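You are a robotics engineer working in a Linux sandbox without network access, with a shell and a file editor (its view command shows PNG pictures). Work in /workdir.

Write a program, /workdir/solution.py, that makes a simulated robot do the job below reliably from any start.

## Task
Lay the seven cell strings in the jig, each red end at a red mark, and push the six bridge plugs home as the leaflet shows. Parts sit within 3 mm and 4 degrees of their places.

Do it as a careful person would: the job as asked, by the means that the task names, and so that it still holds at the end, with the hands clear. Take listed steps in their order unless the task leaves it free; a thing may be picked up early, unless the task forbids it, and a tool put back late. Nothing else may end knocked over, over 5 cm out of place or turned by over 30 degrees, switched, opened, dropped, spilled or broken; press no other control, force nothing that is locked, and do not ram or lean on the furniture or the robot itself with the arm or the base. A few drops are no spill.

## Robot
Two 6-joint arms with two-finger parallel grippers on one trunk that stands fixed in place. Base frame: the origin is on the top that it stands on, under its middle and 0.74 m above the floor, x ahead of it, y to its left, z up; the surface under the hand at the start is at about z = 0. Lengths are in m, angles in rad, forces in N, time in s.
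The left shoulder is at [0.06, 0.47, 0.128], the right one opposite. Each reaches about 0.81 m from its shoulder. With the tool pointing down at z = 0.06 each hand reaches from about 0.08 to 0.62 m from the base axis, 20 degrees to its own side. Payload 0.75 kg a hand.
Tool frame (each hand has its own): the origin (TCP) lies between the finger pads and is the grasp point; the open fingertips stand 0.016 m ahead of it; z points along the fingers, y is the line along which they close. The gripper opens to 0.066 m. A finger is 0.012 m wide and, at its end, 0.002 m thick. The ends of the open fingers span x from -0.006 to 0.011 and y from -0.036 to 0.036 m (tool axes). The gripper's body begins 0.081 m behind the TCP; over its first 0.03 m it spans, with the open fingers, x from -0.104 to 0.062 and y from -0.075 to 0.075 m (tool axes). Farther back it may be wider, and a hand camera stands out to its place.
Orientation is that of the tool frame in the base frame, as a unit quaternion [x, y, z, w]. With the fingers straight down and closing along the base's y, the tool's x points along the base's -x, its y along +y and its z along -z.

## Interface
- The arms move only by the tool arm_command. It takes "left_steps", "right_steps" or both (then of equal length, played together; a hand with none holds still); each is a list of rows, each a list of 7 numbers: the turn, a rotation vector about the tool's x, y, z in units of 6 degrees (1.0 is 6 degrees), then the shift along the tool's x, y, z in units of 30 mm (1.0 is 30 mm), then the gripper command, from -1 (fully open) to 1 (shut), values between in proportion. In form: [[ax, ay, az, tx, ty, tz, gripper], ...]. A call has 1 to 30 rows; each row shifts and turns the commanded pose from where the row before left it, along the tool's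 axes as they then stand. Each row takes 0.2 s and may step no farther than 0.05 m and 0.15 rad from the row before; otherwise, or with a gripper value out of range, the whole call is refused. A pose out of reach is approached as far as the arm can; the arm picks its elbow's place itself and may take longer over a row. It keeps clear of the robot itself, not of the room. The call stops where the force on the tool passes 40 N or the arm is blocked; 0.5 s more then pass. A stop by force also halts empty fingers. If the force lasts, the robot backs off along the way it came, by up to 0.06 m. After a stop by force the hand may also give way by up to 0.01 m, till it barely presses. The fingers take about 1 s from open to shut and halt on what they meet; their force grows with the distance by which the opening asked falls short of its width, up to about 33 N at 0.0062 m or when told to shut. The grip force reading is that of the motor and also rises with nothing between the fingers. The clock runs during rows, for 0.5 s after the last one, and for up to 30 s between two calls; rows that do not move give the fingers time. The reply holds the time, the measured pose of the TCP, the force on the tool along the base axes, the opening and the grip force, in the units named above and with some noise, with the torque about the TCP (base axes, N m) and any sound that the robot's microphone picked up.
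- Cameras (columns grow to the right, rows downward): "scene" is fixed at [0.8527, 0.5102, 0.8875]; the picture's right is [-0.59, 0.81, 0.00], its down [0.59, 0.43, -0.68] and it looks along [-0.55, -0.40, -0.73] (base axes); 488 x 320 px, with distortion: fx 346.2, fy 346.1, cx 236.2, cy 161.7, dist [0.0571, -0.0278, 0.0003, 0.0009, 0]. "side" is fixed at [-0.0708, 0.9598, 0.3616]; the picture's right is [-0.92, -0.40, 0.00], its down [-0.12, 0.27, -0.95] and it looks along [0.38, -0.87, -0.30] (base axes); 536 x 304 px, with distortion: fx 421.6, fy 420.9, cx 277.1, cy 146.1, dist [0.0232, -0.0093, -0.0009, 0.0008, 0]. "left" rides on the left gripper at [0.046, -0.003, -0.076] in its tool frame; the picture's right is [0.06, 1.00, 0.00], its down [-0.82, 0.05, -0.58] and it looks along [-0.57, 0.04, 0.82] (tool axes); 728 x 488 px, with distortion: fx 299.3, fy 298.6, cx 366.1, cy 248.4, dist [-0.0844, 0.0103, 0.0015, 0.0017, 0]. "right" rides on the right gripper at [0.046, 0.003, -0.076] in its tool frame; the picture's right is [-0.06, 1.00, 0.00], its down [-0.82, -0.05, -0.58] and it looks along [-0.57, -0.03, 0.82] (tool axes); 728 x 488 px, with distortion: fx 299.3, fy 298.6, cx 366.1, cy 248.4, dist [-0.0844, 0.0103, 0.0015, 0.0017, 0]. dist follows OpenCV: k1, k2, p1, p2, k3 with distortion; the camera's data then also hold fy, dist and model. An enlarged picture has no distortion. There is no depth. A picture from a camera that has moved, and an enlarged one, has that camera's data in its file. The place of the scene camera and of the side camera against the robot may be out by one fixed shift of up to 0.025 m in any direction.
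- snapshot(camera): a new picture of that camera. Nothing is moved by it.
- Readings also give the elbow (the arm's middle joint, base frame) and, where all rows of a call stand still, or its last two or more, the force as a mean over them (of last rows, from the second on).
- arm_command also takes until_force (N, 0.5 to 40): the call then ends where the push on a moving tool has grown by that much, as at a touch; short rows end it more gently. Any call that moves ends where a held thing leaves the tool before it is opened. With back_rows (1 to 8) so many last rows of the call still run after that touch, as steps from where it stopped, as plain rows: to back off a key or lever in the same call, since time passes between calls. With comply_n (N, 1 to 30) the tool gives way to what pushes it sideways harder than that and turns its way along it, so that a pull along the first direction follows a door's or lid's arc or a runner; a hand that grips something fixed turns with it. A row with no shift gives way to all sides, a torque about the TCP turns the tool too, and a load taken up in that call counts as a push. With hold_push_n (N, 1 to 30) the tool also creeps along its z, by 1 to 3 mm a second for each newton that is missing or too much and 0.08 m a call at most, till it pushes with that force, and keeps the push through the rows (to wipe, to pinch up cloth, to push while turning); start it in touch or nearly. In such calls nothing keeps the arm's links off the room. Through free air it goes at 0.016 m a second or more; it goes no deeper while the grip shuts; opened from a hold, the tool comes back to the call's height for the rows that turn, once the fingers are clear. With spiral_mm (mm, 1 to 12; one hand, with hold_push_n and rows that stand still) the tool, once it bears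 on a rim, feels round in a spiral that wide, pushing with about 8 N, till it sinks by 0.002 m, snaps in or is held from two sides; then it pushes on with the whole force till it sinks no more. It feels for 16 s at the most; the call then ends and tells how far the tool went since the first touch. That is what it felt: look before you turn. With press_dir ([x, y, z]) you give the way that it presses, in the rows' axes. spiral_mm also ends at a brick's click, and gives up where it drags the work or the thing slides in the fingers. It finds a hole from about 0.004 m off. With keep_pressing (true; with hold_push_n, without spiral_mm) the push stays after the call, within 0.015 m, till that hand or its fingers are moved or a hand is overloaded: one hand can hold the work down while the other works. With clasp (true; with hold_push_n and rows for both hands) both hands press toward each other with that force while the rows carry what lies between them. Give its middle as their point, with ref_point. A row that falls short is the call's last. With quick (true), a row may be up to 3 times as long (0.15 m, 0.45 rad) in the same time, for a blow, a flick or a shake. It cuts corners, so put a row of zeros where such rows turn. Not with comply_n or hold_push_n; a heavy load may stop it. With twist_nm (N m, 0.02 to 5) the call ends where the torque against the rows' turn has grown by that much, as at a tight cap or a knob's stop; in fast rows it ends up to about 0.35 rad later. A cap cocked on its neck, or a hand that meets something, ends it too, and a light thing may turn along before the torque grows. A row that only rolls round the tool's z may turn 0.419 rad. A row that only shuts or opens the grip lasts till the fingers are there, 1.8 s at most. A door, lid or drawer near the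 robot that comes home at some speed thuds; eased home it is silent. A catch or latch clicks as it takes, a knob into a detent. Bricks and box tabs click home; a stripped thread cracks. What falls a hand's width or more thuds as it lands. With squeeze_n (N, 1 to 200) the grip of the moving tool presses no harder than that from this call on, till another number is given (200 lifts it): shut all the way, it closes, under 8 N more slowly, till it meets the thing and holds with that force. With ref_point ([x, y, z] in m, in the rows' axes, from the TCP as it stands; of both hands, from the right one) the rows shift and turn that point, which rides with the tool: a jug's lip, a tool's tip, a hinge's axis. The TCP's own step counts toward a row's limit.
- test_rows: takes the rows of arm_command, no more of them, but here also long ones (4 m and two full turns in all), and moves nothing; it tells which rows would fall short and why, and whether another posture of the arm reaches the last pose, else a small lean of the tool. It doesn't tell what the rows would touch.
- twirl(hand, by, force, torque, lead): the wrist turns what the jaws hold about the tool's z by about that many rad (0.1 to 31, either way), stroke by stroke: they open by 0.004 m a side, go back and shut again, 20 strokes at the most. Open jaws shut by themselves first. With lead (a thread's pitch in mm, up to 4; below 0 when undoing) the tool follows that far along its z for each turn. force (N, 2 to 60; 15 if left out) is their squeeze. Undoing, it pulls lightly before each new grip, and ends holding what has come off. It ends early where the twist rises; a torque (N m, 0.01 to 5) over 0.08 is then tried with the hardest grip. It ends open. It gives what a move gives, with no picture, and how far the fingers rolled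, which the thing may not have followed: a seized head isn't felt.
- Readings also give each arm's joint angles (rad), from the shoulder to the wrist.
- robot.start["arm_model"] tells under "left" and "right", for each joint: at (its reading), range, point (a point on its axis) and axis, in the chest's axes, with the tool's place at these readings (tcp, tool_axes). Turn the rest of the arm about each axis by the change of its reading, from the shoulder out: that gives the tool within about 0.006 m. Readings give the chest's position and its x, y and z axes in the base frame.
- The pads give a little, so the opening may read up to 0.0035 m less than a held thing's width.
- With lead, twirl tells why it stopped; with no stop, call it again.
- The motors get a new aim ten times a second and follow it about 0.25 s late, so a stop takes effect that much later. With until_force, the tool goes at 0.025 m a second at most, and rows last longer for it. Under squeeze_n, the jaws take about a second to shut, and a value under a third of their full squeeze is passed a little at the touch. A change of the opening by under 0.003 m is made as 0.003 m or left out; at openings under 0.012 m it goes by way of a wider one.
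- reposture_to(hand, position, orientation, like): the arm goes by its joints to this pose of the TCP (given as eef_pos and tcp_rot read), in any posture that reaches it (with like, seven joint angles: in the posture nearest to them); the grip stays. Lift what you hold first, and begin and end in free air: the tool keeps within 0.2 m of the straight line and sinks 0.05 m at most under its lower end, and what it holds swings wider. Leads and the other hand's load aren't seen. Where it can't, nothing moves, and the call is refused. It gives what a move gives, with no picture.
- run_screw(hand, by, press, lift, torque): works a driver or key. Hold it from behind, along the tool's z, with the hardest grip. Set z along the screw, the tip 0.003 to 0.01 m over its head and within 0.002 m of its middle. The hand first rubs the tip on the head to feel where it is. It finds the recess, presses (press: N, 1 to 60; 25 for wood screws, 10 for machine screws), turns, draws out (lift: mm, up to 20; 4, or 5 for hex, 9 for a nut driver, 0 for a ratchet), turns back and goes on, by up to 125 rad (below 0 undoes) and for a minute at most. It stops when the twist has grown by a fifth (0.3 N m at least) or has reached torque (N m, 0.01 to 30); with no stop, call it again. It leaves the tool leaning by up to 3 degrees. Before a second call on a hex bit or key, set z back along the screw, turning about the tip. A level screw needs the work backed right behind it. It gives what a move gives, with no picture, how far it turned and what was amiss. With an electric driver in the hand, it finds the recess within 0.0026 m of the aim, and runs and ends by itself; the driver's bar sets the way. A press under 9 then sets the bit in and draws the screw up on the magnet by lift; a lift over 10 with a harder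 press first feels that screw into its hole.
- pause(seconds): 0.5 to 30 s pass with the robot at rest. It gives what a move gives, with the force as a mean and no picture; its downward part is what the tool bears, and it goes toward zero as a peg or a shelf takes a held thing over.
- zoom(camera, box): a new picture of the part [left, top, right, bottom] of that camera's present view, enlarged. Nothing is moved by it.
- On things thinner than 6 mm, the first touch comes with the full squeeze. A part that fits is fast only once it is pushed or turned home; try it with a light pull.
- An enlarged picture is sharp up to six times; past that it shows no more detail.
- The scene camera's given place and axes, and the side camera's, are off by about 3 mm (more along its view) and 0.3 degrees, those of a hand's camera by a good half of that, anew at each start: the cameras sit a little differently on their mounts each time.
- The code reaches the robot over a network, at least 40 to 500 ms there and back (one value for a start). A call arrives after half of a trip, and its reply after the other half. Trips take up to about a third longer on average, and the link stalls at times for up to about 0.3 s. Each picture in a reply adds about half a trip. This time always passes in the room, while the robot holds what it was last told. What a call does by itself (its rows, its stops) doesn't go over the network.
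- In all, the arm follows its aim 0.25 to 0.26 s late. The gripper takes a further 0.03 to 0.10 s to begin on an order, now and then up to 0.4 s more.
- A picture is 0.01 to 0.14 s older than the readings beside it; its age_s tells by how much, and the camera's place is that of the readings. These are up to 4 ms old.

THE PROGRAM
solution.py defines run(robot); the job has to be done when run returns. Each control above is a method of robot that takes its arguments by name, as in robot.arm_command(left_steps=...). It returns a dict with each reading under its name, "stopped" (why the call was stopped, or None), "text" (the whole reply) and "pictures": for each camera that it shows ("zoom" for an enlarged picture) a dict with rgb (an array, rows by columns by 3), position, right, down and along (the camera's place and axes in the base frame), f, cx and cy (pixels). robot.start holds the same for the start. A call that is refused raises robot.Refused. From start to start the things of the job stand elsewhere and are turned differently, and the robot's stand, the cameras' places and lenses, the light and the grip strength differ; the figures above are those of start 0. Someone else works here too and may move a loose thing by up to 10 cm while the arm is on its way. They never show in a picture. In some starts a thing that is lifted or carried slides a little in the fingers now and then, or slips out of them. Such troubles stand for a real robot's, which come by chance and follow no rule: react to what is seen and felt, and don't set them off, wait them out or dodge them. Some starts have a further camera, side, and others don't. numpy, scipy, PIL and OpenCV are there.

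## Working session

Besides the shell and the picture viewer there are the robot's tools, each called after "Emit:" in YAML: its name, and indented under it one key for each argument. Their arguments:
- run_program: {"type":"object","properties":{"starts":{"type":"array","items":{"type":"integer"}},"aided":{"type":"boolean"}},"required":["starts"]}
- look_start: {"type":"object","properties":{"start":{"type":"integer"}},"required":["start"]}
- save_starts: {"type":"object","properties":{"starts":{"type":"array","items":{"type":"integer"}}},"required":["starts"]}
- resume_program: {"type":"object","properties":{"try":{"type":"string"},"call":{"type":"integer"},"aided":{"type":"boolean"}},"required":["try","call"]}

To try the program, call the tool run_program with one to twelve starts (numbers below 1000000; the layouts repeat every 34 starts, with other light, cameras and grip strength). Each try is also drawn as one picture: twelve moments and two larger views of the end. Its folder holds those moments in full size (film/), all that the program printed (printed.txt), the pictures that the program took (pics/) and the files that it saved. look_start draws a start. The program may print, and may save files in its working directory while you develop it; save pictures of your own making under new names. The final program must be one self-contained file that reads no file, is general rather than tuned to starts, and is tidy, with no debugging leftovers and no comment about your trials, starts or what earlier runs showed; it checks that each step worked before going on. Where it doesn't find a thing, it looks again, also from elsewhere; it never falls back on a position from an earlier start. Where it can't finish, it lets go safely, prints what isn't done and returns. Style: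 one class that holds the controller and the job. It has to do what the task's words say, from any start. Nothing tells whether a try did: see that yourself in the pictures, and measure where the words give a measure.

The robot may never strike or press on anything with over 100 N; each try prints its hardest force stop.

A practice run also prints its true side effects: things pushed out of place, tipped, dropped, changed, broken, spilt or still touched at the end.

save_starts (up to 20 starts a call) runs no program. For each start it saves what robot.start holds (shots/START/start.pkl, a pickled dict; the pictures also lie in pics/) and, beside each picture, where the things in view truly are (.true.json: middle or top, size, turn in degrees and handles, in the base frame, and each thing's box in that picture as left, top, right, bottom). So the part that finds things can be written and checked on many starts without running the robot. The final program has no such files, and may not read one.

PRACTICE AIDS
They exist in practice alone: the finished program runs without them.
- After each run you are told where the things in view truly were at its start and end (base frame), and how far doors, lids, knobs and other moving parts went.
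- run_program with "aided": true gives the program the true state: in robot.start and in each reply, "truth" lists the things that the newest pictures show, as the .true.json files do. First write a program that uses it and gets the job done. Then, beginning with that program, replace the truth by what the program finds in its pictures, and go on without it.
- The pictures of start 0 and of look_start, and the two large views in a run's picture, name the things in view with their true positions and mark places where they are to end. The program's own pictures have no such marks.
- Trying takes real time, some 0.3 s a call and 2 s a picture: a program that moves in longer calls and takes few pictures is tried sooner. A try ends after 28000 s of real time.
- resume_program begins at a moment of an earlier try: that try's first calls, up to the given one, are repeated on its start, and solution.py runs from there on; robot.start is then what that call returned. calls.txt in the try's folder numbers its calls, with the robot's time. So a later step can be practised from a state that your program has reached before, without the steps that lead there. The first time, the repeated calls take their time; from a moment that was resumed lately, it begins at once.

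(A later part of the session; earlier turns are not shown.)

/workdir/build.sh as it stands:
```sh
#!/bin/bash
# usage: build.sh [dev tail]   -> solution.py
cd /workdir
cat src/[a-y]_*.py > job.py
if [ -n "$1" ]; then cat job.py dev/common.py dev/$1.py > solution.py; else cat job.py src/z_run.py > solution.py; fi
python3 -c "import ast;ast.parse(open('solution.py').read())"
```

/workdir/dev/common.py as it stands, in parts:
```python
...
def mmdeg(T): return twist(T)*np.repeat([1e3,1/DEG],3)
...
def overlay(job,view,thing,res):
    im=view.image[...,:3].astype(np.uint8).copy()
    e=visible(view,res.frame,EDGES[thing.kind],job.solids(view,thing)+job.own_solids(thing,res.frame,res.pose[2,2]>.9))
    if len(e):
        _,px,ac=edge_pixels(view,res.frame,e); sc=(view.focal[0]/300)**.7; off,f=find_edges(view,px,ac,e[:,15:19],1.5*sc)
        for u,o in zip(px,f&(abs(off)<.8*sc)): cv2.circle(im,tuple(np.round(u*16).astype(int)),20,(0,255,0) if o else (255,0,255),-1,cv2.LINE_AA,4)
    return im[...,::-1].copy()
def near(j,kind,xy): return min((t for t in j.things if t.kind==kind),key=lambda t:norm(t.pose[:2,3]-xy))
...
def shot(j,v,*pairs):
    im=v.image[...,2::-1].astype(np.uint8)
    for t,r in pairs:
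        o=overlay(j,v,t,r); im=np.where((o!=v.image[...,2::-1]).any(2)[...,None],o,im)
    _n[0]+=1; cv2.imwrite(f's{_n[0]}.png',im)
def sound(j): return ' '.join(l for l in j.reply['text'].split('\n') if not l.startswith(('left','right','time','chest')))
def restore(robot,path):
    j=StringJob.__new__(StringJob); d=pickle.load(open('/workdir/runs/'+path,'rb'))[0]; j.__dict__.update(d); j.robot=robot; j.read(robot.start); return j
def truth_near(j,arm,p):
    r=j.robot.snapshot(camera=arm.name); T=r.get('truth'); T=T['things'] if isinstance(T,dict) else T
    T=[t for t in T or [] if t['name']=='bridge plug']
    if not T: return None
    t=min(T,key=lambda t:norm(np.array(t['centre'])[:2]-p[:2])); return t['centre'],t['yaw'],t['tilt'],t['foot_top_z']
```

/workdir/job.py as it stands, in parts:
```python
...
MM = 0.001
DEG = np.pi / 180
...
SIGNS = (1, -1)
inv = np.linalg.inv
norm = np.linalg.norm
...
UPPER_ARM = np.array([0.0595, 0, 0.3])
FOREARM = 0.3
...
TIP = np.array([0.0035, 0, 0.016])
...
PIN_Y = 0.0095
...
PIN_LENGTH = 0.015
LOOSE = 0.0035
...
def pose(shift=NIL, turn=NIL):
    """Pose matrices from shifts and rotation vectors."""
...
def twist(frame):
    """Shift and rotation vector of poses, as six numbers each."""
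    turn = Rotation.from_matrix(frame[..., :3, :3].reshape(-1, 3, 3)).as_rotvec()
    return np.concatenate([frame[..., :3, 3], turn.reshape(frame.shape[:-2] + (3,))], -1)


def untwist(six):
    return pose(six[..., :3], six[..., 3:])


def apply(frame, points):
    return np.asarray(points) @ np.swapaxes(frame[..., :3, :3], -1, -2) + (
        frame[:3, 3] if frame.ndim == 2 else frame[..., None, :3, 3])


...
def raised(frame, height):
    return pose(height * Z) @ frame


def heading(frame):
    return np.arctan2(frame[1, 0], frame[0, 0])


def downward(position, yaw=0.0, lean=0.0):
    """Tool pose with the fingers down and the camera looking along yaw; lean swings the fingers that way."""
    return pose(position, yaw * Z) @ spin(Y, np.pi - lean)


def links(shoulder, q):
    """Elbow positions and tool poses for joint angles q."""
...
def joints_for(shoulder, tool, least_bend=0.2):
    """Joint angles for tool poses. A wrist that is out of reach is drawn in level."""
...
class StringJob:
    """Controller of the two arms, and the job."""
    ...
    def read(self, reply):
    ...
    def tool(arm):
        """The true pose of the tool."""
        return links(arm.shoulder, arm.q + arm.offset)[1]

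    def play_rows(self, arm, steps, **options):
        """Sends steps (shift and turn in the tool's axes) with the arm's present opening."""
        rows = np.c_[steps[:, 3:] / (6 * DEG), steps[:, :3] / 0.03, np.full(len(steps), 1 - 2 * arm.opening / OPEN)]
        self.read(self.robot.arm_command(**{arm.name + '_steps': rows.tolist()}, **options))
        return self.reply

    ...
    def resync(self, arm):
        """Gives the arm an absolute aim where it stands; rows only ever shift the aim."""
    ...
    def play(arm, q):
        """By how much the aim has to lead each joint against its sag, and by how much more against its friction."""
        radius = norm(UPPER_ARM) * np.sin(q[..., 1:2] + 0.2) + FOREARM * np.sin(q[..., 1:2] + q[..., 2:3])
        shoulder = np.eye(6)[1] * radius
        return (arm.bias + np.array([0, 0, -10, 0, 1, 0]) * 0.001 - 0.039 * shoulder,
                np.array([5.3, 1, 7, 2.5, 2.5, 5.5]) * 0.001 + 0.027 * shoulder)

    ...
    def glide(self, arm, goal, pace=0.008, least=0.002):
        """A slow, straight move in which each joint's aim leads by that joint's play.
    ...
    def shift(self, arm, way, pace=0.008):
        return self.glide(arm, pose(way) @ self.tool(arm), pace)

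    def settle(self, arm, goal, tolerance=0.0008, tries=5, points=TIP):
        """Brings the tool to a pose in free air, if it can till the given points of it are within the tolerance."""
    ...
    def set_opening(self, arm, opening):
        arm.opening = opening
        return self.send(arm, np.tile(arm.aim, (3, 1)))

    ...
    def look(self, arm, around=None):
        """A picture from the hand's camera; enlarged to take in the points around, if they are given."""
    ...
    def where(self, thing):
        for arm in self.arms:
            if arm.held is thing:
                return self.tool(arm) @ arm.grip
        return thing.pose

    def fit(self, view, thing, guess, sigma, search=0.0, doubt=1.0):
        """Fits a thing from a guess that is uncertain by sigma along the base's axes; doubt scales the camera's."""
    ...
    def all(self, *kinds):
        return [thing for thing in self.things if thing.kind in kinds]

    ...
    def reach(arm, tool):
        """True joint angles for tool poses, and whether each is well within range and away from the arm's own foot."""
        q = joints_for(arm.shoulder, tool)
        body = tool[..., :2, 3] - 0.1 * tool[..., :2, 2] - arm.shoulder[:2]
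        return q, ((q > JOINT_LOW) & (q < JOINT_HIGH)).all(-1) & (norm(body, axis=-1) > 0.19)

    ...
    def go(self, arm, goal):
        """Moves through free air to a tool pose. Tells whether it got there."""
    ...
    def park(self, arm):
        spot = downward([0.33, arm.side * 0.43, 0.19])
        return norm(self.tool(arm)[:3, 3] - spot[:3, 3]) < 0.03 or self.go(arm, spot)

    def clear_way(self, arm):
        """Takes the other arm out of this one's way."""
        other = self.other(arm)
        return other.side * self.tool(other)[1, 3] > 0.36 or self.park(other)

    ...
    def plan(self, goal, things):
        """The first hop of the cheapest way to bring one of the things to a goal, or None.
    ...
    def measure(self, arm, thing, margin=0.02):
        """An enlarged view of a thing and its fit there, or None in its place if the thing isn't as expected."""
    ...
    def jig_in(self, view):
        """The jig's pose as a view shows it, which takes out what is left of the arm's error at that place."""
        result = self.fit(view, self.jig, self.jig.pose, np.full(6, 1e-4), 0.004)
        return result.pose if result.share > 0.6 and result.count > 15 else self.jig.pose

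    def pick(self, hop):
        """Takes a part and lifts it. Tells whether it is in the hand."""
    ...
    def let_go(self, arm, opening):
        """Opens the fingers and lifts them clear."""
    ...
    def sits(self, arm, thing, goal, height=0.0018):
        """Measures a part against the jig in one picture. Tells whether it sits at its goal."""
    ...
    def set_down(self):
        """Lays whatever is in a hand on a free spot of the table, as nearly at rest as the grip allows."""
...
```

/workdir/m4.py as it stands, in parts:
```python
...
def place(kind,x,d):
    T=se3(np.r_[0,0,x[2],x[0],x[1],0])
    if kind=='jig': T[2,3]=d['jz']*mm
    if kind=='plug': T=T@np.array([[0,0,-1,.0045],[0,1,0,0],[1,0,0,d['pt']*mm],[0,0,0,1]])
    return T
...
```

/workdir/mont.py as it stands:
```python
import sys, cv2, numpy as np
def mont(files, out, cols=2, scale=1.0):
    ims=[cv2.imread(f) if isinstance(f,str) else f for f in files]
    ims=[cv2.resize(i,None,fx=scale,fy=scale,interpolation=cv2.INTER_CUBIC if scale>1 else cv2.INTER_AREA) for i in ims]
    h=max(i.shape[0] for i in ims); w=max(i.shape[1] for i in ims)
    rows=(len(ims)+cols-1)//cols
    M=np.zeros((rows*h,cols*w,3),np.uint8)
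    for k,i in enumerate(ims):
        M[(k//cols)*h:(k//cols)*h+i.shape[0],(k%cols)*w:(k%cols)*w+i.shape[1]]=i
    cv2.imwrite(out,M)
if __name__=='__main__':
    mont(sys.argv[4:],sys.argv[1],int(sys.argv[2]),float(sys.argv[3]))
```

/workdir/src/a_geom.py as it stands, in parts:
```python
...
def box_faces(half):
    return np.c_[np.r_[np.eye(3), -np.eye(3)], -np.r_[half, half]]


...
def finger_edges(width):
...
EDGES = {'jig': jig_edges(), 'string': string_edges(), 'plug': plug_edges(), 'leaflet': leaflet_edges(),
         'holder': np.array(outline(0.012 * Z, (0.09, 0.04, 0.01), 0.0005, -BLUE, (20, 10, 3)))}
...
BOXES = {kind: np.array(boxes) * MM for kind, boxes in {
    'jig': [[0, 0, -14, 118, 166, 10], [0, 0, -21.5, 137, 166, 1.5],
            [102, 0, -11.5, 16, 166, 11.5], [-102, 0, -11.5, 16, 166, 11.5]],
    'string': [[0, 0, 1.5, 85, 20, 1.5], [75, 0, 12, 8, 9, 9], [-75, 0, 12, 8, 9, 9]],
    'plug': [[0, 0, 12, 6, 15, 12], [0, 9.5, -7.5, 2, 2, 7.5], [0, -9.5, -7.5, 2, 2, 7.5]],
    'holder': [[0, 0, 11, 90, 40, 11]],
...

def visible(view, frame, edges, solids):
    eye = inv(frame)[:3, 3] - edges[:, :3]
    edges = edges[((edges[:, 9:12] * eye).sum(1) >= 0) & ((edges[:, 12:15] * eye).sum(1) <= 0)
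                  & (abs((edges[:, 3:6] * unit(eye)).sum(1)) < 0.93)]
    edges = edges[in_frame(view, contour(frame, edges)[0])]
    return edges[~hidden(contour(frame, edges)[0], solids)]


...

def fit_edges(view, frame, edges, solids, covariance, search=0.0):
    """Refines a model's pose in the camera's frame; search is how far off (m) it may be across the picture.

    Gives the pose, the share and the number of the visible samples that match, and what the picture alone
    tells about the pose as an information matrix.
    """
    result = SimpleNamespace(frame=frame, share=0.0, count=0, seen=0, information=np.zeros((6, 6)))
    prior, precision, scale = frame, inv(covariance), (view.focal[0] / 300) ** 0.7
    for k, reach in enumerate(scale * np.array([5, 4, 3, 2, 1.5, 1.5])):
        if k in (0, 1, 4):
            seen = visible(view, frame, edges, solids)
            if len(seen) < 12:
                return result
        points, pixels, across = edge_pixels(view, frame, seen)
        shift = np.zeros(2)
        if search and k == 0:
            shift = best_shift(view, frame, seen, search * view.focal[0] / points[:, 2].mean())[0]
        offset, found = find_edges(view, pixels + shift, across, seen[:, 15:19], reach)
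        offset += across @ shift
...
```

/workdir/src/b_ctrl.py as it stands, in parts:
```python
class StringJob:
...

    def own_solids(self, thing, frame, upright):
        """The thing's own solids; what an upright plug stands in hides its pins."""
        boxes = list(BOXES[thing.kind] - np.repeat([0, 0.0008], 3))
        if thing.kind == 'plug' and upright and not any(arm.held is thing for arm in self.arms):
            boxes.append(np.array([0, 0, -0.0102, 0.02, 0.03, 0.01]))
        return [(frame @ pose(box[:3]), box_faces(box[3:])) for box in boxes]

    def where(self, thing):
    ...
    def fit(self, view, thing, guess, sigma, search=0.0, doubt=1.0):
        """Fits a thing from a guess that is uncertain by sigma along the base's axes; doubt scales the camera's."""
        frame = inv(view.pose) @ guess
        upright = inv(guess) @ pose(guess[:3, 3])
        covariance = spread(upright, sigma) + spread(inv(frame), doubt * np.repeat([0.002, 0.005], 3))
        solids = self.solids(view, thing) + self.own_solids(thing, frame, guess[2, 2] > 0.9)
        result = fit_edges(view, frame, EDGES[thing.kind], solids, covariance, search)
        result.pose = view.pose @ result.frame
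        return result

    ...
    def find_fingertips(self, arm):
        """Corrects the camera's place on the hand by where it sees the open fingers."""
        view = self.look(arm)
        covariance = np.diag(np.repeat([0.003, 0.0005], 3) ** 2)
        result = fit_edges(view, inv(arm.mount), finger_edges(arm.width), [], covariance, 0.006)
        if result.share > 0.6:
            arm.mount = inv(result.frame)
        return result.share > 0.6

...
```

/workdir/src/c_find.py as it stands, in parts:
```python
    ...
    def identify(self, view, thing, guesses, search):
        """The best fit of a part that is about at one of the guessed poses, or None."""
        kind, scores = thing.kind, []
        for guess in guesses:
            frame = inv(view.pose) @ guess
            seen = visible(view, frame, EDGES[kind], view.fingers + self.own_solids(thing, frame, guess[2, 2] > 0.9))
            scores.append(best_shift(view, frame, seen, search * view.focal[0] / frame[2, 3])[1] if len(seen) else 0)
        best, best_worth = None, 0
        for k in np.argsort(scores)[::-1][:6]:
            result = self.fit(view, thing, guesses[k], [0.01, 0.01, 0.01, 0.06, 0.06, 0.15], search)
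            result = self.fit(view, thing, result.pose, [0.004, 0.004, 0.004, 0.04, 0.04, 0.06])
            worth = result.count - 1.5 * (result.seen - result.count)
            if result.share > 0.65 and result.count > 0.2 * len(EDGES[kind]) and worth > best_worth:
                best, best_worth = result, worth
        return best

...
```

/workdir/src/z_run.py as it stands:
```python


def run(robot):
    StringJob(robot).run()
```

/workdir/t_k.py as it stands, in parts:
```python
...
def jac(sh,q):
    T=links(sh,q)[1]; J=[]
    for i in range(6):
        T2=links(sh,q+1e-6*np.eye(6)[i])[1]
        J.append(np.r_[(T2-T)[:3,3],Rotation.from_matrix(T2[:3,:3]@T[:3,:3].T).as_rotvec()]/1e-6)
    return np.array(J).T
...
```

```bash
cd /workdir && cat > t_k2.py <<'EOF'
exec(open('t_k.py').read().split('rows=[]')[0])
def model(x,mode):
    K=np.exp(x[:6]); lam=np.exp(x[6]); out=[]
    for n,aim,q,F,T,st in L:
        sh=np.array([.06,.47 if n=='left' else -.47,.128]); J=jac(sh,q)
        rad=norm(UPPER_ARM)*np.sin(q[1]+.2)+FOREARM*np.sin(q[1]+q[2])
        tau=K*(aim-q-np.array([0,x[7]*rad,x[8],0,x[9],0]))
        R=np.diag([1e-3]*3+[lam]*3) if mode else lam*np.eye(6)
        w=-np.linalg.solve(J@J.T+R**2,J@tau); out.append(np.r_[(w[:3]-F),(w[3:]-T)*15])
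    return np.array(out)
for mode in (0,1):
    r=least_squares(lambda x:model(x,mode).ravel(),np.r_[np.log([43,265,227,10,37,10,.5 if mode else .05]),-.039,-.01,.001],loss='soft_l1')
    print(mode,np.exp(r.x[:7]),r.x[7:],model(r.x,mode).std(0))
EOF
python3 t_k2.py
```

```text
0 [ 80.823  98.411 137.519  19.998  28.845  27.14    0.216] [-0.147 -0.     0.071] [4.092 4.709 4.94  3.485 2.975 2.399]
1 [ 69.406 182.457 277.816  75.576 153.071 161.096   2.372] [-0.048 -0.014  0.005] [1.794 2.516 2.011 2.03  1.795 1.285]
```

```bash
cd /workdir && cat > dev/p3.py <<'EOF'
def run(robot):
    np.set_printoptions(precision=1); j=restore(robot,'019_start1/start.pkl'); LOG=[]; F=open('trace.txt','w')
    G=[g for g in j.goals if g.kind=='plug']
    g=G[0]; hop=j.plan(g,[t for t in j.all('plug') if t.goal is None]); a=hop.arm; t=hop.thing
    j.pick(hop); hop=j.plan(g,[t]); place=inv(j.jig.pose)@raised(hop.target,-LOOSE)
    j.go(a,raised(hop.target,.022)@inv(a.grip)); TP=pose(-PIN_LENGTH*Z)
    def see(keep=None):
        v,r=j.measure(a,t,.015); home=j.jig_in(v)@place
        if keep and r: shot(j,v,(t,r))
        return home,mmdeg(pose(-home[:3,3])@j.where(t)@TP@inv(home)@pose(home[:3,3])),(r.share if r else 0)
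    tips=lambda:apply(a.grip,np.outer(SIGNS,PIN_Y*Y)-PIN_LENGTH*Z)
    home,e,s=see()
    for k,(dx,dy) in enumerate([(0,0),(1,0),(-1,0),(0,1),(0,-1),(2,0),(-2,0),(0,2),(0,-2),(1.2,1.2),(-1.2,1.2),(1.2,-1.2),(-1.2,-1.2),(0,0),(0,0)]):
        j.settle(a,pose([dx*MM,dy*MM,PIN_LENGTH+.003])@home@inv(a.grip),.0006,5,tips())
        home,e,s=see(k<2); z0=j.tool(a)[2,3]
        j.shift(a,-(e[2]*MM+.005)*Z,.003); _,e2,s2=see(k<2); f2=a.force; z2=j.tool(a)[2,3]
        line=f'{dx,dy} hover {e} {s:.2f} | down {e2} {s2:.2f} dz {(z2-z0)*1e3:.1f} F {f2}'
        if e2[2]<-2:
            j.shift(a,-(.0115+e2[2]*MM)*Z,.003); _,e3,s3=see(k<2); line+=f' | deep {e3} F {a.force} {truth_near(j,a,home[:3,3])}'; e2=e3
        print(line,file=F,flush=True)
        j.shift(a,(.005-e2[2]*MM)*Z,.004); home,e,s=see()
    j.set_down(); j.park(a)
EOF
./build.sh p3
```

```text
(no output)
```

Emit:
resume_program:
  try: "019_start1"
  call: 86
  aided: true

```text
start 1: the program ran to its end; ended at 436 s after 181 calls; force stops 0; side effects: none; picture: runs/023_start1/film.png
truly, at the start (base frame, m): short cell string middle [0.323, 0.459, 0.011], turned 88.0 degrees; short cell string middle [0.314, 0.376, 0.011], turned 96.0 degrees; short cell string middle [0.235, 0.296, 0.011], turned 88.0 degrees; short cell string middle [0.194, 0.222, 0.011], turned -87.0 degrees; short cell string middle [0.279, -0.216, 0.011], turned 96.0 degrees; short cell string middle [0.262, -0.32, 0.011], turned -96.0 degrees; short cell string middle [0.262, -0.488, 0.011], turned -141.0 degrees; bridge plug middle [0.422, -0.277, 0.027], turned -89.0 degrees; bridge plug middle [0.566, -0.222, 0.006], turned -86.0 degrees; bridge plug middle [0.423, -0.339, 0.027], turned -89.0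 degrees; bridge plug middle [0.494, -0.189, 0.006], turned -131.0 degrees; bridge plug middle [0.425, -0.401, 0.027], turned -89.0 degrees; bridge plug middle [0.606, -0.293, 0.006], turned 167.0 degrees; leaflet middle [0.57, 0.183, 0.133], turned -89.0 degrees; bridge plug holder middle [0.445, -0.339, 0.011], turned -89.0 degrees
truly, at the end (base frame, m): short cell string middle [0.323, 0.459, 0.011], turned 88.0 degrees; short cell string middle [0.314, 0.376, 0.011], turned 96.0 degrees; short cell string middle [0.235, 0.296, 0.011], turned 88.0 degrees; short cell string middle [0.194, 0.222, 0.011], turned -87.0 degrees; short cell string middle [0.279, -0.216, 0.011], turned 96.0 degrees; short cell string middle [0.262, -0.32, 0.011], turned -96.0 degrees; short cell string middle [0.262, -0.488, 0.011], turned -141.0 degrees; bridge plug middle [0.562, -0.093, 0.006], turned -89.0 degrees; bridge plug middle [0.566, -0.222, 0.006], turned -86.0 degrees; bridge plug middle [0.423, -0.339, 0.027], turned -89.0 degrees; bridge plug middle [0.494, -0.189, 0.006], turned -131.0 degrees; bridge plug middle [0.425, -0.401, 0.027], turned -89.0 degrees; bridge plug middle [0.606, -0.293, 0.006], turned 167.0 degrees; bridge plug holder middle [0.445, -0.339, 0.011], turned -89.0 degrees; leaflet middle [0.57, 0.183, 0.133], turned -89.0 degrees
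```

```bash
cd /workdir && cat runs/023_start1/trace.txt; python3 mont.py v/m.png 3 0.6 runs/023_start1/s[1-6].png
```

```text
(0, 0) hover [-0.2 -1.4  1.8 -0.7 -0.1  0. ] 0.94 | down [ 0.5 -0.2 -2.8 -0.4 -0.8  0.4] 1.00 dz -4.6 F [-1.8 -3.6  5. ] | deep [ 0.2  0.4 -6.8 -0.  -1.2  0.7] F [-1.5 -0.5 10.1] ([0.413, -0.065, 0.038], -89.0, 2, [0.018, 0.058])
(1, 0) hover [1.8 0.3 3.1 0.2 0.2 0.1] 0.94 | down [ 2.4  3.  -1.4  0.6 -0.7  0.1] 1.00 dz -4.4 F [0.4 0.7 5.3]
(-1, 0) hover [-1.4  0.4  3.5  0.3 -0.2 -0.1] 0.94 | down [-2.3 -0.1 -2.  -0.1 -0.9  0.2] 1.00 dz -5.2 F [-4.4 -6.6  7.4]
(0, 1) hover [0.2 0.6 3.3 0.1 0.  0.1] 0.94 | down [ 0.   2.6 -1.7  0.3 -0.3  0.5] 0.98 dz -5.0 F [0.  0.7 6.9]
(0, -1) hover [-0.1 -1.6  3.9 -0.2  0.2 -0.2] 0.94 | down [ 1.6  1.  -4.4  0.4 -0.6  0.3] 0.98 dz -6.7 F [-1.3 -1.8  4.8] | deep [ 1.1  0.6 -8.9  0.6 -0.7  0.4] F [-2.   0.3  8.8] ([0.413, -0.065, 0.038], -89.0, 2, [0.018, 0.057])
(2, 0) hover [ 0.9 -0.4  1.7 -0.5  0.1  0.1] 0.94 | down [ 2.6  1.  -2.  -0.4 -1.   0.7] 0.98 dz -4.0 F [ 0.6 -0.1  6.7] | deep [ 5.3  3.1 -1.7  0.  -2.2  1.2] F [-2.  -0.6 10.5] ([0.418, -0.063, 0.043], -89.0, 3, [0.023, 0.062])
(-2, 0) hover [-1.7  0.4  2.5 -0.4 -0.5  0.2] 0.94 | down [-2.   1.7 -2.  -0.2 -1.2  0.3] 1.00 dz -4.5 F [-2.7 -4.2  6.4] | deep [-0.2  4.7 -1.2  0.5 -1.6  0.9] F [-2.5 -0.7 10.9] ([0.413, -0.062, 0.043], -89.0, 3, [0.023, 0.062])
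(0, 2) hover [-0.2  3.   2.1  0.1 -0.   0.1] 0.94 | down [ 0.5  4.3 -1.7  0.2 -0.8  0.7] 0.95 dz -4.0 F [0.8 1.5 8.1]
(0, -2) hover [ 0.3 -2.2  2.3 -0.1 -0.4 -0.3] 0.94 | down [ 0.2 -0.2 -4.9  0.3 -0.7  0.4] 1.00 dz -7.2 F [-1.  -3.5  3.5] | deep [ 0.3  0.1 -6.8  0.5 -1.1  0.1] F [-1.9 -0.2  9.9] ([0.413, -0.065, 0.037], -90.0, 2, [0.018, 0.057])
(1.2, 1.2) hover [ 1.3  0.7  2.6  0.3 -0.1  0.2] 0.94 | down [ 2.8  2.6 -1.6  0.8 -1.   0.7] 0.98 dz -4.2 F [-0.3  1.4  7.6]
(-1.2, 1.2) hover [-0.8  1.2  3.9 -0.1 -0.2  0.3] 0.94 | down [-0.3  2.8 -1.8  0.1 -1.   0.1] 1.00 dz -5.8 F [0.6 2.  7.5]
(1.2, -1.2) hover [ 0.5 -1.3  2.8  0.   0.3  0.1] 0.92 | down [ 0.3 -0.3 -5.3 -0.1 -0.7  0.2] 0.98 dz -8.1 F [-1.  -1.1  3.7] | deep [ 0.2  1.1 -6.8  0.2 -1.   0.2] F [-4.7 -5.2  7.8] ([0.413, -0.065, 0.037], -90.0, 2, [0.017, 0.057])
(-1.2, -1.2) hover [-0.7 -1.3  2.9  0.  -0.1  0. ] 0.94 | down [ 0.2 -0.7 -3.7  0.1 -1.   0.4] 0.98 dz -6.6 F [2.7 1.9 4.2] | deep [ 0.1  0.3 -5.9  0.2 -1.3  0.6] F [ 0.  -1.2  7.7] ([0.413, -0.065, 0.038], -89.0, 2, [0.018, 0.058])
(0, 0) hover [0.2 0.2 4.1 0.2 0.3 0.1] 0.94 | down [ 0.2  0.3 -3.4  0.3 -0.5  0.5] 0.97 dz -7.4 F [-1.4  0.1  5.2] | deep [ 0.2  1.2 -5.9  0.6 -1.1  0.5] F [-2.2  0.2 10. ] ([0.413, -0.065, 0.038], -90.0, 2, [0.018, 0.058])
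(0, 0) hover [ 0.1 -0.2  1.7  0.  -0.1  0. ] 0.95 | down [-0.2  0.9 -4.   0.2 -0.5  0.5] 0.95 dz -5.7 F [0.2 0.  4.2] | deep [ 0.2  0.9 -5.9  0.3 -0.5  0.5] F [-1.9 -0.9  8.6] ([0.414, -0.065, 0.038], -90.0, 1, [0.019, 0.058])
```

```bash
cd /workdir && cat > dev/p4.py <<'EOF'
STIFF=np.array([50,240,220,10,37,10.4])
def torques(arm,q,point,force):
    T=links(arm.shoulder,q+1e-6*np.r_[np.zeros((1,6)),np.eye(6)])[1]; p=apply(T,point[None])[:,0]
    return (p[1:]-p[0])@force/1e-6
def press(j,a,tool,point,forces,log,follow=0):
    for f in forces:
        q=joints_for(a.shoulder,raised(tool,(apply(j.tool(a),point)-apply(tool,point))[2]))
        tau=torques(a,q,point,-f*Z); q=q-a.offset; sag,fr=j.play(a,q)
        if follow: q[4]=a.q[4]
        aim=q+sag+tau/STIFF+fr*np.tanh(tau/.5)
        fm=links(a.shoulder,np.linspace(a.aim,aim,4))[1]
        j.play_rows(a,np.r_[twist(inv(fm[:-1])@fm[1:]),np.zeros((1,6))]); a.aim=aim
        log(f'  f {f} tip {(apply(j.tool(a),point)-apply(tool,point))*1e3} rot {twist(j.tool(a)@inv(tool))[3:]/DEG} q-ref {(a.q-q)*1e3} F {a.force} {sound(j)[:80]}')
        if 'snap' in j.reply['text'] or j.reply['stopped']: break
    j.resync(a)
    return 'snap' in j.reply['text']
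def run(robot):
    np.set_printoptions(precision=1); j=restore(robot,'019_start1/start.pkl'); F=open('trace.txt','w')
    def log(*a): print(*a,file=F,flush=True)
    G=[g for g in j.goals if g.kind=='plug']
    for gi,off,inhand in ((0,(0,1.5),(6,10)),(1,(1.5,0),()),(3,(-1,1),(6,10,14,18,22,26)),(4,(0,0),(6,10))):
        g=G[gi]; hop=j.plan(g,[t for t in j.all('plug') if t.goal is None]); a=hop.arm; t=hop.thing
        log('==',g.name,a.name,'lean',round(np.degrees(np.arctan2(hop.grasp[0,2],-hop.grasp[2,2]))),j.pick(hop))
        hop=j.plan(g,[t]); place=inv(j.jig.pose)@raised(hop.target,-LOOSE)
        j.go(a,raised(hop.target,.022)@inv(a.grip)); TP=pose(-PIN_LENGTH*Z)
        def see():
            v,r=j.measure(a,t,.015); home=j.jig_in(v)@place
            return home,mmdeg(pose(-home[:3,3])@j.where(t)@TP@inv(home)@pose(home[:3,3]))
        tips=lambda:apply(a.grip,np.outer(SIGNS,PIN_Y*Y)-PIN_LENGTH*Z)
        home,e=see(); c=np.r_[off,0]*MM
        j.settle(a,pose(c+(PIN_LENGTH+.002)*Z)@home@inv(a.grip),.0006,5,tips()); home,e=see(); log('hover',e)
        for k in range(8):
            j.glide(a,pose(c+(PIN_LENGTH-.0065)*Z)@home@inv(a.grip),.004); home,e=see(); log('down',c*1e3,e,a.force)
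            if e[2]<-3.5: break
            c[:2]-=e[:2]*MM*.8
        log(truth_near(j,a,home[:3,3]))
        if inhand:
            up=pose(j.where(t)[:3,3]-home[:3,3])@home
            up=pose((j.where(t)@TP)[:3,3]-(home@TP)[:3,3])@home
            press(j,a,up@inv(a.grip),apply(a.grip,-.01*Z),inhand,log); home,e=see(); log('pushed',e,truth_near(j,a,home[:3,3]))
        j.let_go(a,.042); j.sits(a,t,g); log('released',mmdeg(inv(j.jig.pose@place)@t.pose),truth_near(j,a,home[:3,3]))
        if t.pose[2,3]-j.jig.pose[2,3]>.001:
            top=apply(t.pose,.024*Z); opts=[]
            for b in j.arms:
                for lean in (0,5,10,15,20):
                    T=downward(top,heading(j.jig.pose),lean*DEG)@pose(-TIP); q,ok=j.reach(b,np.array([raised(T,.02),raised(T,-.01)]))
                    if ok.all() and q[:,2].min()>.6: opts.append((lean+.1*(b is not a),b,T))
            lean,b,T=min(opts,key=lambda o:o[0]); log('press with',b.name,lean)
            j.clear_way(b); b.opening=.046; j.go(b,raised(T,.02)); v,r=j.measure(b,t); T=pose(apply(r.pose,.024*Z)-top)@T; log('top moved',(apply(r.pose,.024*Z)-top)*1e3)
            j.set_opening(b,.016); j.settle(b,raised(T,.003),.0007); j.shift(b,-.003*Z,.003)
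            press(j,b,T,TIP,(4,8,12,15,18,21,24,27,27),log); j.shift(b,.02*Z); j.set_opening(b,.05)
            j.sits(b,t,g); log('pressed',mmdeg(inv(j.jig.pose@place)@t.pose),truth_near(j,b,home[:3,3]))
        t.goal=g
    for a in j.arms: j.park(a)
EOF
./build.sh p4
```

```text
(no output)
```

Emit:
resume_program:
  try: "019_start1"
  call: 86
  aided: true

```text
start 1: the program crashed; ended at 229 s after 41 calls; force stops 0; side effects: none; picture: runs/024_start1/film.png
truly, at the start (base frame, m): short cell string middle [0.323, 0.459, 0.011], turned 88.0 degrees; short cell string middle [0.314, 0.376, 0.011], turned 96.0 degrees; short cell string middle [0.235, 0.296, 0.011], turned 88.0 degrees; short cell string middle [0.194, 0.222, 0.011], turned -87.0 degrees; short cell string middle [0.279, -0.216, 0.011], turned 96.0 degrees; short cell string middle [0.262, -0.32, 0.011], turned -96.0 degrees; short cell string middle [0.262, -0.488, 0.011], turned -141.0 degrees; bridge plug middle [0.422, -0.277, 0.027], turned -89.0 degrees; bridge plug middle [0.566, -0.222, 0.006], turned -86.0 degrees; bridge plug middle [0.423, -0.339, 0.027], turned -89.0 degrees; bridge plug middle [0.494, -0.189, 0.006], turned -131.0 degrees; bridge plug middle [0.425, -0.401, 0.027], turned -89.0 degrees; bridge plug middle [0.606, -0.293, 0.006], turned 167.0 degrees; leaflet middle [0.57, 0.183, 0.133], turned -89.0 degrees; bridge plug holder middle [0.445, -0.339, 0.011], turned -89.0 degrees
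truly, at the end (base frame, m): short cell string middle [0.323, 0.459, 0.011], turned 88.0 degrees; short cell string middle [0.314, 0.376, 0.011], turned 96.0 degrees; short cell string middle [0.235, 0.296, 0.011], turned 88.0 degrees; short cell string middle [0.194, 0.222, 0.011], turned -87.0 degrees; short cell string middle [0.279, -0.216, 0.011], turned 96.0 degrees; short cell string middle [0.262, -0.32, 0.011], turned -96.0 degrees; short cell string middle [0.262, -0.488, 0.011], turned -141.0 degrees; bridge plug middle [0.414, -0.066, 0.034], turned -90.0 degrees; bridge plug middle [0.566, -0.222, 0.006], turned -86.0 degrees; bridge plug middle [0.423, -0.339, 0.027], turned -89.0 degrees; bridge plug middle [0.494, -0.189, 0.006], turned -131.0 degrees; bridge plug middle [0.425, -0.401, 0.027], turned -89.0 degrees; bridge plug middle [0.606, -0.293, 0.006], turned 167.0 degrees; bridge plug holder middle [0.445, -0.339, 0.011], turned -89.0 degrees; leaflet middle [0.57, 0.183, 0.133], turned -89.0 degrees
Traceback (most recent call last):
  File "solution.py", line 1610, in run
    j.clear_way(b); b.opening=.046; j.go(b,raised(T,.02)); v,r=j.measure(b,t); T=pose(apply(r.pose,.024*Z)-top)@T; log('top moved',(apply(r.pose,.024*Z)-top)*1e3)
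                                                                                            ^^^^^^
AttributeError: 'NoneType' object has no attribute 'pose'
```

```bash
cd /workdir && cat runs/024_start1/trace.txt
```

```text
== bridge plug 1 right lean 35 True
hover [ 0.3  1.4  1.4  0.1 -0.  -0.3]
down [0.  1.5 0. ] [ 0.7  2.8 -1.3  0.6 -0.8  0.3] [-2.8 -1.8  8.4]
down [-0.5 -0.7  0. ] [ 0.6  2.7 -1.5  0.4 -0.7  0.5] [1.4 4.9 7.9]
down [-1.  -2.9  0. ] [ 0.9  1.8 -2.4  0.5 -0.8  0.8] [ 2.   5.6 10.1]
down [-1.7 -4.4  0. ] [-1.3 -1.3 -2.2  0.7 -0.4  0.4] [ 4.8  7.  -1.5]
down [-0.7 -3.3  0. ] [-0.2 -0.7 -3.1  0.6 -0.3  0.1] [-4.4 -5.4  2.4]
down [-0.6 -2.8  0. ] [-0.2 -0.3 -4.2  0.4 -0.1  0.1] [-1.8 -1.5  2.1]
([0.414, -0.066, 0.04], -90.0, 1, [0.02, 0.06])
  f 6 tip [ 0.3 -0.1 -1.8] rot [ 1.4  1.  -0.8] q-ref [-10.5  -2.6   3.6  26.  -15.1   0.6] F [2.7 0.  9.2] 
  f 10 tip [-0.8 -0.1 -6.3] rot [ 1.8  2.1 -1.5] q-ref [-15.5   1.6  -1.3  50.5 -14.5  -6.3] F [ 7.4  4.9 11.6] 
pushed [ -0.1  -0.2 -10.9   1.8  -0.2  -0.4] ([0.414, -0.066, 0.034], -91.0, 2, [0.014, 0.054])
released [ 0.4 -0.6  5.6  1.  -0.7 -0.7] ([0.414, -0.066, 0.034], -90.0, 2, [0.014, 0.054])
press with right 0.0
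```

```bash
cd /workdir && f=$(ls -t runs/024_start1/pics/*zoom.png | sort -V | tail -1); echo $f; python3 mont.py v/m.png 2 0.8 $f runs/019_start1/bad1_measure.jpg runs/019_start1/bad9_low.jpg runs/019_start1/bad15_measure.jpg
```

```text
runs/024_start1/pics/155_zoom.png
```

View /workdir/v/m.png

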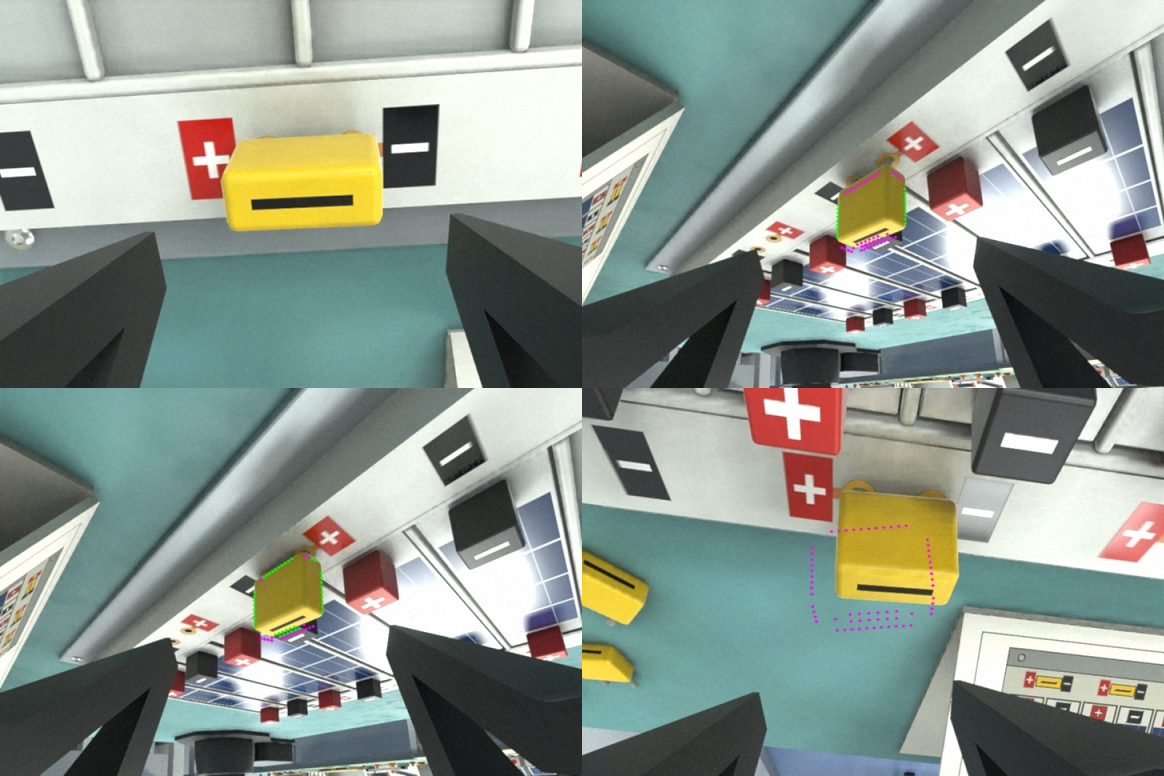

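```bash
cd /workdir && cat runs/024_start1/pics/155_zoom.json | head -c 700; echo; cat > off.py <<'EOF'
import json,pickle,sys
from job import *
exec(open('dev/common.py').read())
def load(path):
    j=StringJob.__new__(StringJob); j.__dict__.update(pickle.load(open('runs/'+path,'rb'))[0]); return j
def view_of(j,arm,png,width=None):
    d=json.load(open(png[:-3]+'json')); d['rgb']=cv2.imread(png)[...,::-1].copy()
    if width is not None: arm.width=width
    j.robot=SimpleNamespace(snapshot=lambda camera:{'pictures':{camera:d}})
    v=j.look(arm); arm.q=v.q; return v
EOF
cat > t_a.py <<'EOF'
from off import *
j=load('019_start1/start.pkl'); a=j.right; v=view_of(j,a,'runs/024_start1/pics/155_zoom.png',.046)
t=near(j,'plug',(.427,-.276)); g=[g for g in j.goals if g.kind=='plug'][0]; t.pose=j.jig.pose@g.place@untwist(np.array([.4,-.6,5.6,1,-.7,-.7])*np.repeat([MM,DEG],3))
print('jig',mmdeg(inv(j.jig.pose@g.place)@j.jig_in(v)@g.place))
ims=[overlay(j,v,t,SimpleNamespace(frame=inv(v.pose)@t.pose,pose=t.pose))]
r=j.fit(v,t,t.pose,np.repeat([.003,.05],3),.007); print(r.share,r.count,r.seen,mmdeg(inv(t.pose)@r.pose)); ims.append(overlay(j,v,t,r))
r=j.fit(v,t,r.pose,np.repeat([.003,.05],3)); print(r.share,r.count,r.seen,mmdeg(inv(t.pose)@r.pose)); ims.append(overlay(j,v,t,r))
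from mont import mont; mont(ims,'v/m.png',2,.8)
EOF
python3 t_a.py
```

```text
{"position": [0.3763, -0.0767, 0.1774], "right": [0.0367, 0.9975, 0.0605], "down": [0.876, -0.0613, 0.4785], "along": [0.481, 0.0354, -0.876], "f": 795.2, "cx": 394.3, "cy": 443.2, "age_s": 0.031}
jig [ 0.  0.  0.  0.  0. -0.]
0.0 0 0 [ 0.  0.  0. -0.  0.  0.]
0.0 0 0 [ 0.  0.  0. -0.  0.  0.]
```

View /workdir/v/m.png

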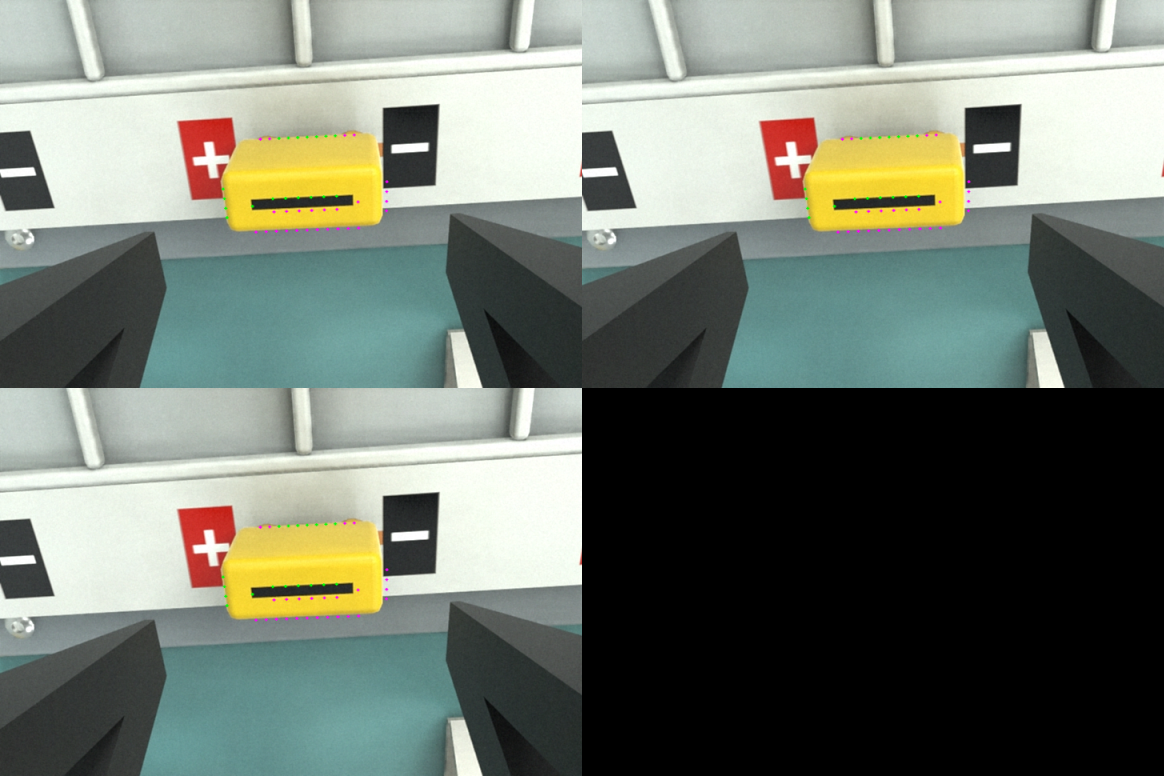

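```bash
cd /workdir && python3 - <<'EOF'
import re
def sub(f,a,b):
    s=open(f).read(); assert s.count(a)==1,(f,a,s.count(a)); open(f,'w').write(s.replace(a,b))
sub('src/a_geom.py',"""def visible(view, frame, edges, solids):
    eye = inv(frame)[:3, 3] - edges[:, :3]
""","""def visible(view, frame, model, solids):
    \"\"\"The edge samples of a model that neither the solids nor the model's own boxes hide.\"\"\"
    edges, solids = model.edges, solids + [(frame @ pose(box[:3]), box_faces(box[3:])) for box in model.boxes]
    eye = inv(frame)[:3, 3] - edges[:, :3]
""")
sub('src/a_geom.py',"def fit_edges(view, frame, edges, solids, covariance, search=0.0):","def fit_edges(view, frame, model, solids, covariance, search=0.0):")
sub('src/a_geom.py',"seen = visible(view, frame, edges, solids)","seen = visible(view, frame, model, solids)")
sub('src/b_ctrl.py','''    def own_solids(self, thing, frame, upright):
        """The thing's own solids; what an upright plug stands in hides its pins."""
        boxes = list(BOXES[thing.kind] - np.repeat([0, 0.0008], 3))
        if thing.kind == 'plug' and upright and not any(arm.held is thing for arm in self.arms):
            boxes.append(np.array([0, 0, -0.0102, 0.02, 0.03, 0.01]))
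        return [(frame @ pose(box[:3]), box_faces(box[3:])) for box in boxes]
''','''    def model(self, thing, guess):
        """A thing's edges and the boxes by which it hides them; what an upright plug stands in hides its pins."""
        boxes = list(BOXES[thing.kind] - np.repeat([0, 0.0008], 3))
        if thing.kind == 'plug' and guess[2, 2] > 0.9 and not any(arm.held is thing for arm in self.arms):
            boxes.append(np.array([0, 0, -0.0102, 0.02, 0.03, 0.01]))
        return SimpleNamespace(edges=EDGES[thing.kind], boxes=boxes)
''')
sub('src/b_ctrl.py',"""        solids = self.solids(view, thing) + self.own_solids(thing, frame, guess[2, 2] > 0.9)
        result = fit_edges(view, frame, EDGES[thing.kind], solids, covariance, search)
""","""        result = fit_edges(view, frame, self.model(thing, guess), self.solids(view, thing), covariance, search)
""")
sub('src/b_ctrl.py',"""        result = fit_edges(view, inv(arm.mount), finger_edges(arm.width), [], covariance, 0.006)
""","""        fingers = SimpleNamespace(edges=finger_edges(arm.width), boxes=[])
        result = fit_edges(view, inv(arm.mount), fingers, [], covariance, 0.006)
""")
sub('src/c_find.py',"visible(view, frame, EDGES[kind], view.fingers + self.own_solids(thing, frame, guess[2, 2] > 0.9))","visible(view, frame, self.model(thing, guess), view.fingers)")
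sub('dev/common.py',"visible(view,res.frame,EDGES[thing.kind],job.solids(view,thing)+job.own_solids(thing,res.frame,res.pose[2,2]>.9))","visible(view,res.frame,job.model(thing,res.pose),job.solids(view,thing))")
EOF
cat > sub.py <<'EOF'
def sub(f,a,b):
    s=open(f).read(); assert s.count(a)==1,(f,a[:60],s.count(a)); open(f,'w').write(s.replace(a,b))
def between(f,a,b,new):
    s=open(f).read(); i=s.index(a); k=s.index(b,i) if b else len(s); open(f,'w').write(s[:i]+new+s[k:])
EOF
./build.sh p4; python3 t_a.py; grep -n " 656\.[0-9] s\| 925\.[0-9] s\| 926\.[0-9] s\| 113[56]\.[0-9] s" runs/019_start1/calls.txt
```

```text
jig [ 1.26 -0.46 -2.84  0.05 -0.02  0.03]
0.8 36 45 [ 0.74 -0.51 -3.64  0.42  1.13  0.42]
0.8 36 45 [ 0.76 -0.48 -3.75  0.54  1.18  0.47]
329:329 656.1 s arm_command
330:330 656.5 s zoom
447:447 925.5 s arm_command
448:448 925.9 s zoom
449:449 926.5 s snapshot
542:542 1135.9 s arm_command
543:543 1136.3 s snapshot
```

```bash
cd /workdir && cat > t_a.py <<'EOF'
from off import *
j=load('019_start1/state.pkl'); a=j.right; ims=[]
g=[g for g in j.goals if g.kind=='plug'][0]; t=[t for t in j.things if t.goal is g][0]
for n,six in ((330,[.4,1,5.1,-3.2,.6,-.2]),(448,[.1,.7,2.4,-2.5,.4,-.1])):
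    v=view_of(j,a,f'runs/019_start1/pics/{n}_zoom.png',.066)
    t.pose=j.jig.pose@g.place@untwist(np.array(six)*np.repeat([MM,DEG],3))
    J=j.jig_in(v); print('jig',mmdeg(inv(j.jig.pose@g.place)@J@g.place))
    ims+=[overlay(j,v,t,SimpleNamespace(frame=inv(v.pose)@t.pose,pose=t.pose))]
    r=j.fit(v,t,t.pose,np.repeat([.003,.05],3),.007); print(r.share,r.count,r.seen,mmdeg(inv(t.pose)@r.pose))
    r=j.fit(v,t,r.pose,np.repeat([.003,.05],3)); print(r.share,r.count,r.seen,mmdeg(inv(J@g.place)@r.pose)); ims.append(overlay(j,v,t,r))
from mont import mont; mont(ims,'v/m.png',2,.9)
EOF
python3 t_a.py
```

```text
Traceback (most recent call last):
  File "/workdir/t_a.py", line 5, in <module>
    v=view_of(j,a,f'runs/019_start1/pics/{n}_zoom.png',.066)
  File "/workdir/off.py", line 7, in view_of
    d=json.load(open(png[:-3]+'json')); d['rgb']=cv2.imread(png)[...,::-1].copy()
                ~~~~^^^^^^^^^^^^^^^^^
FileNotFoundError: [Errno 2] No such file or directory: 'runs/019_start1/pics/330_zoom.json'
```

View /workdir/v/m.png

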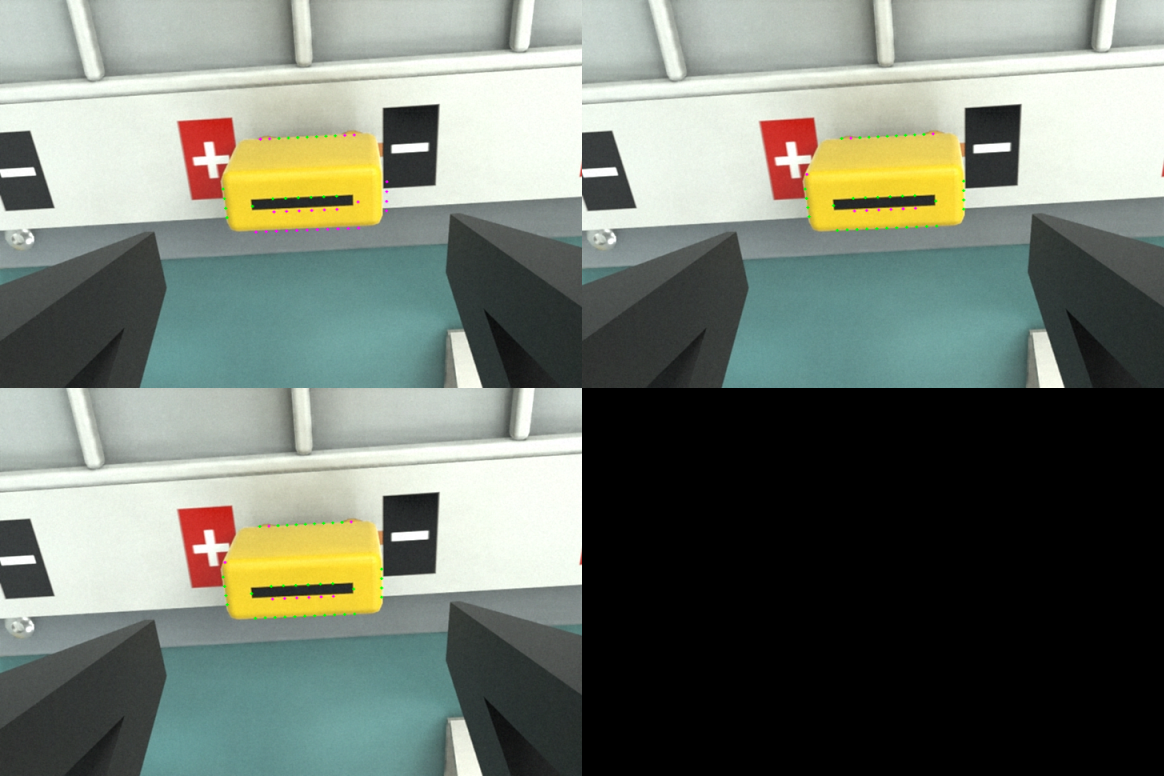

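```bash
cd /workdir && ls runs/019_start1/pics | grep png | sort -V | awk -F_ '($1>320&&$1<335)||($1>440&&$1<452)' | tr '\n' ' '; sed -n 320,332p runs/019_start1/calls.txt | tr '\n' ';'
```

```text
331_zoom.png 320 635.2 s arm_command;321 637.0 s arm_command;322 639.9 s arm_command;323 641.1 s reposture_to;324 644.0 s arm_command;325 645.2 s reposture_to;326 647.5 s arm_command;327 650.6 s arm_command;328 651.0 s zoom;329 656.1 s arm_command;330 656.5 s zoom;331 657.2 s snapshot;332 663.8 s arm_command;
```

```bash
cd /workdir && ls runs/019_start1/pics | grep -c png; sed -i 's/for n,six in ((330,\[.4,1,5.1,-3.2,.6,-.2\]),(448,\[.1,.7,2.4,-2.5,.4,-.1\])):/for n,six in ((331,[.4,1,5.1,-3.2,.6,-.2]),):/' t_a.py; python3 t_a.py
```

```text
396
jig [ 0.  0.  0.  0.  0. -0.]
0.0 0 0 [ 0.  0.  0.  0. -0. -0.]
0.0 0 0 [ 0.4  1.   5.1 -3.2  0.6 -0.2]
```

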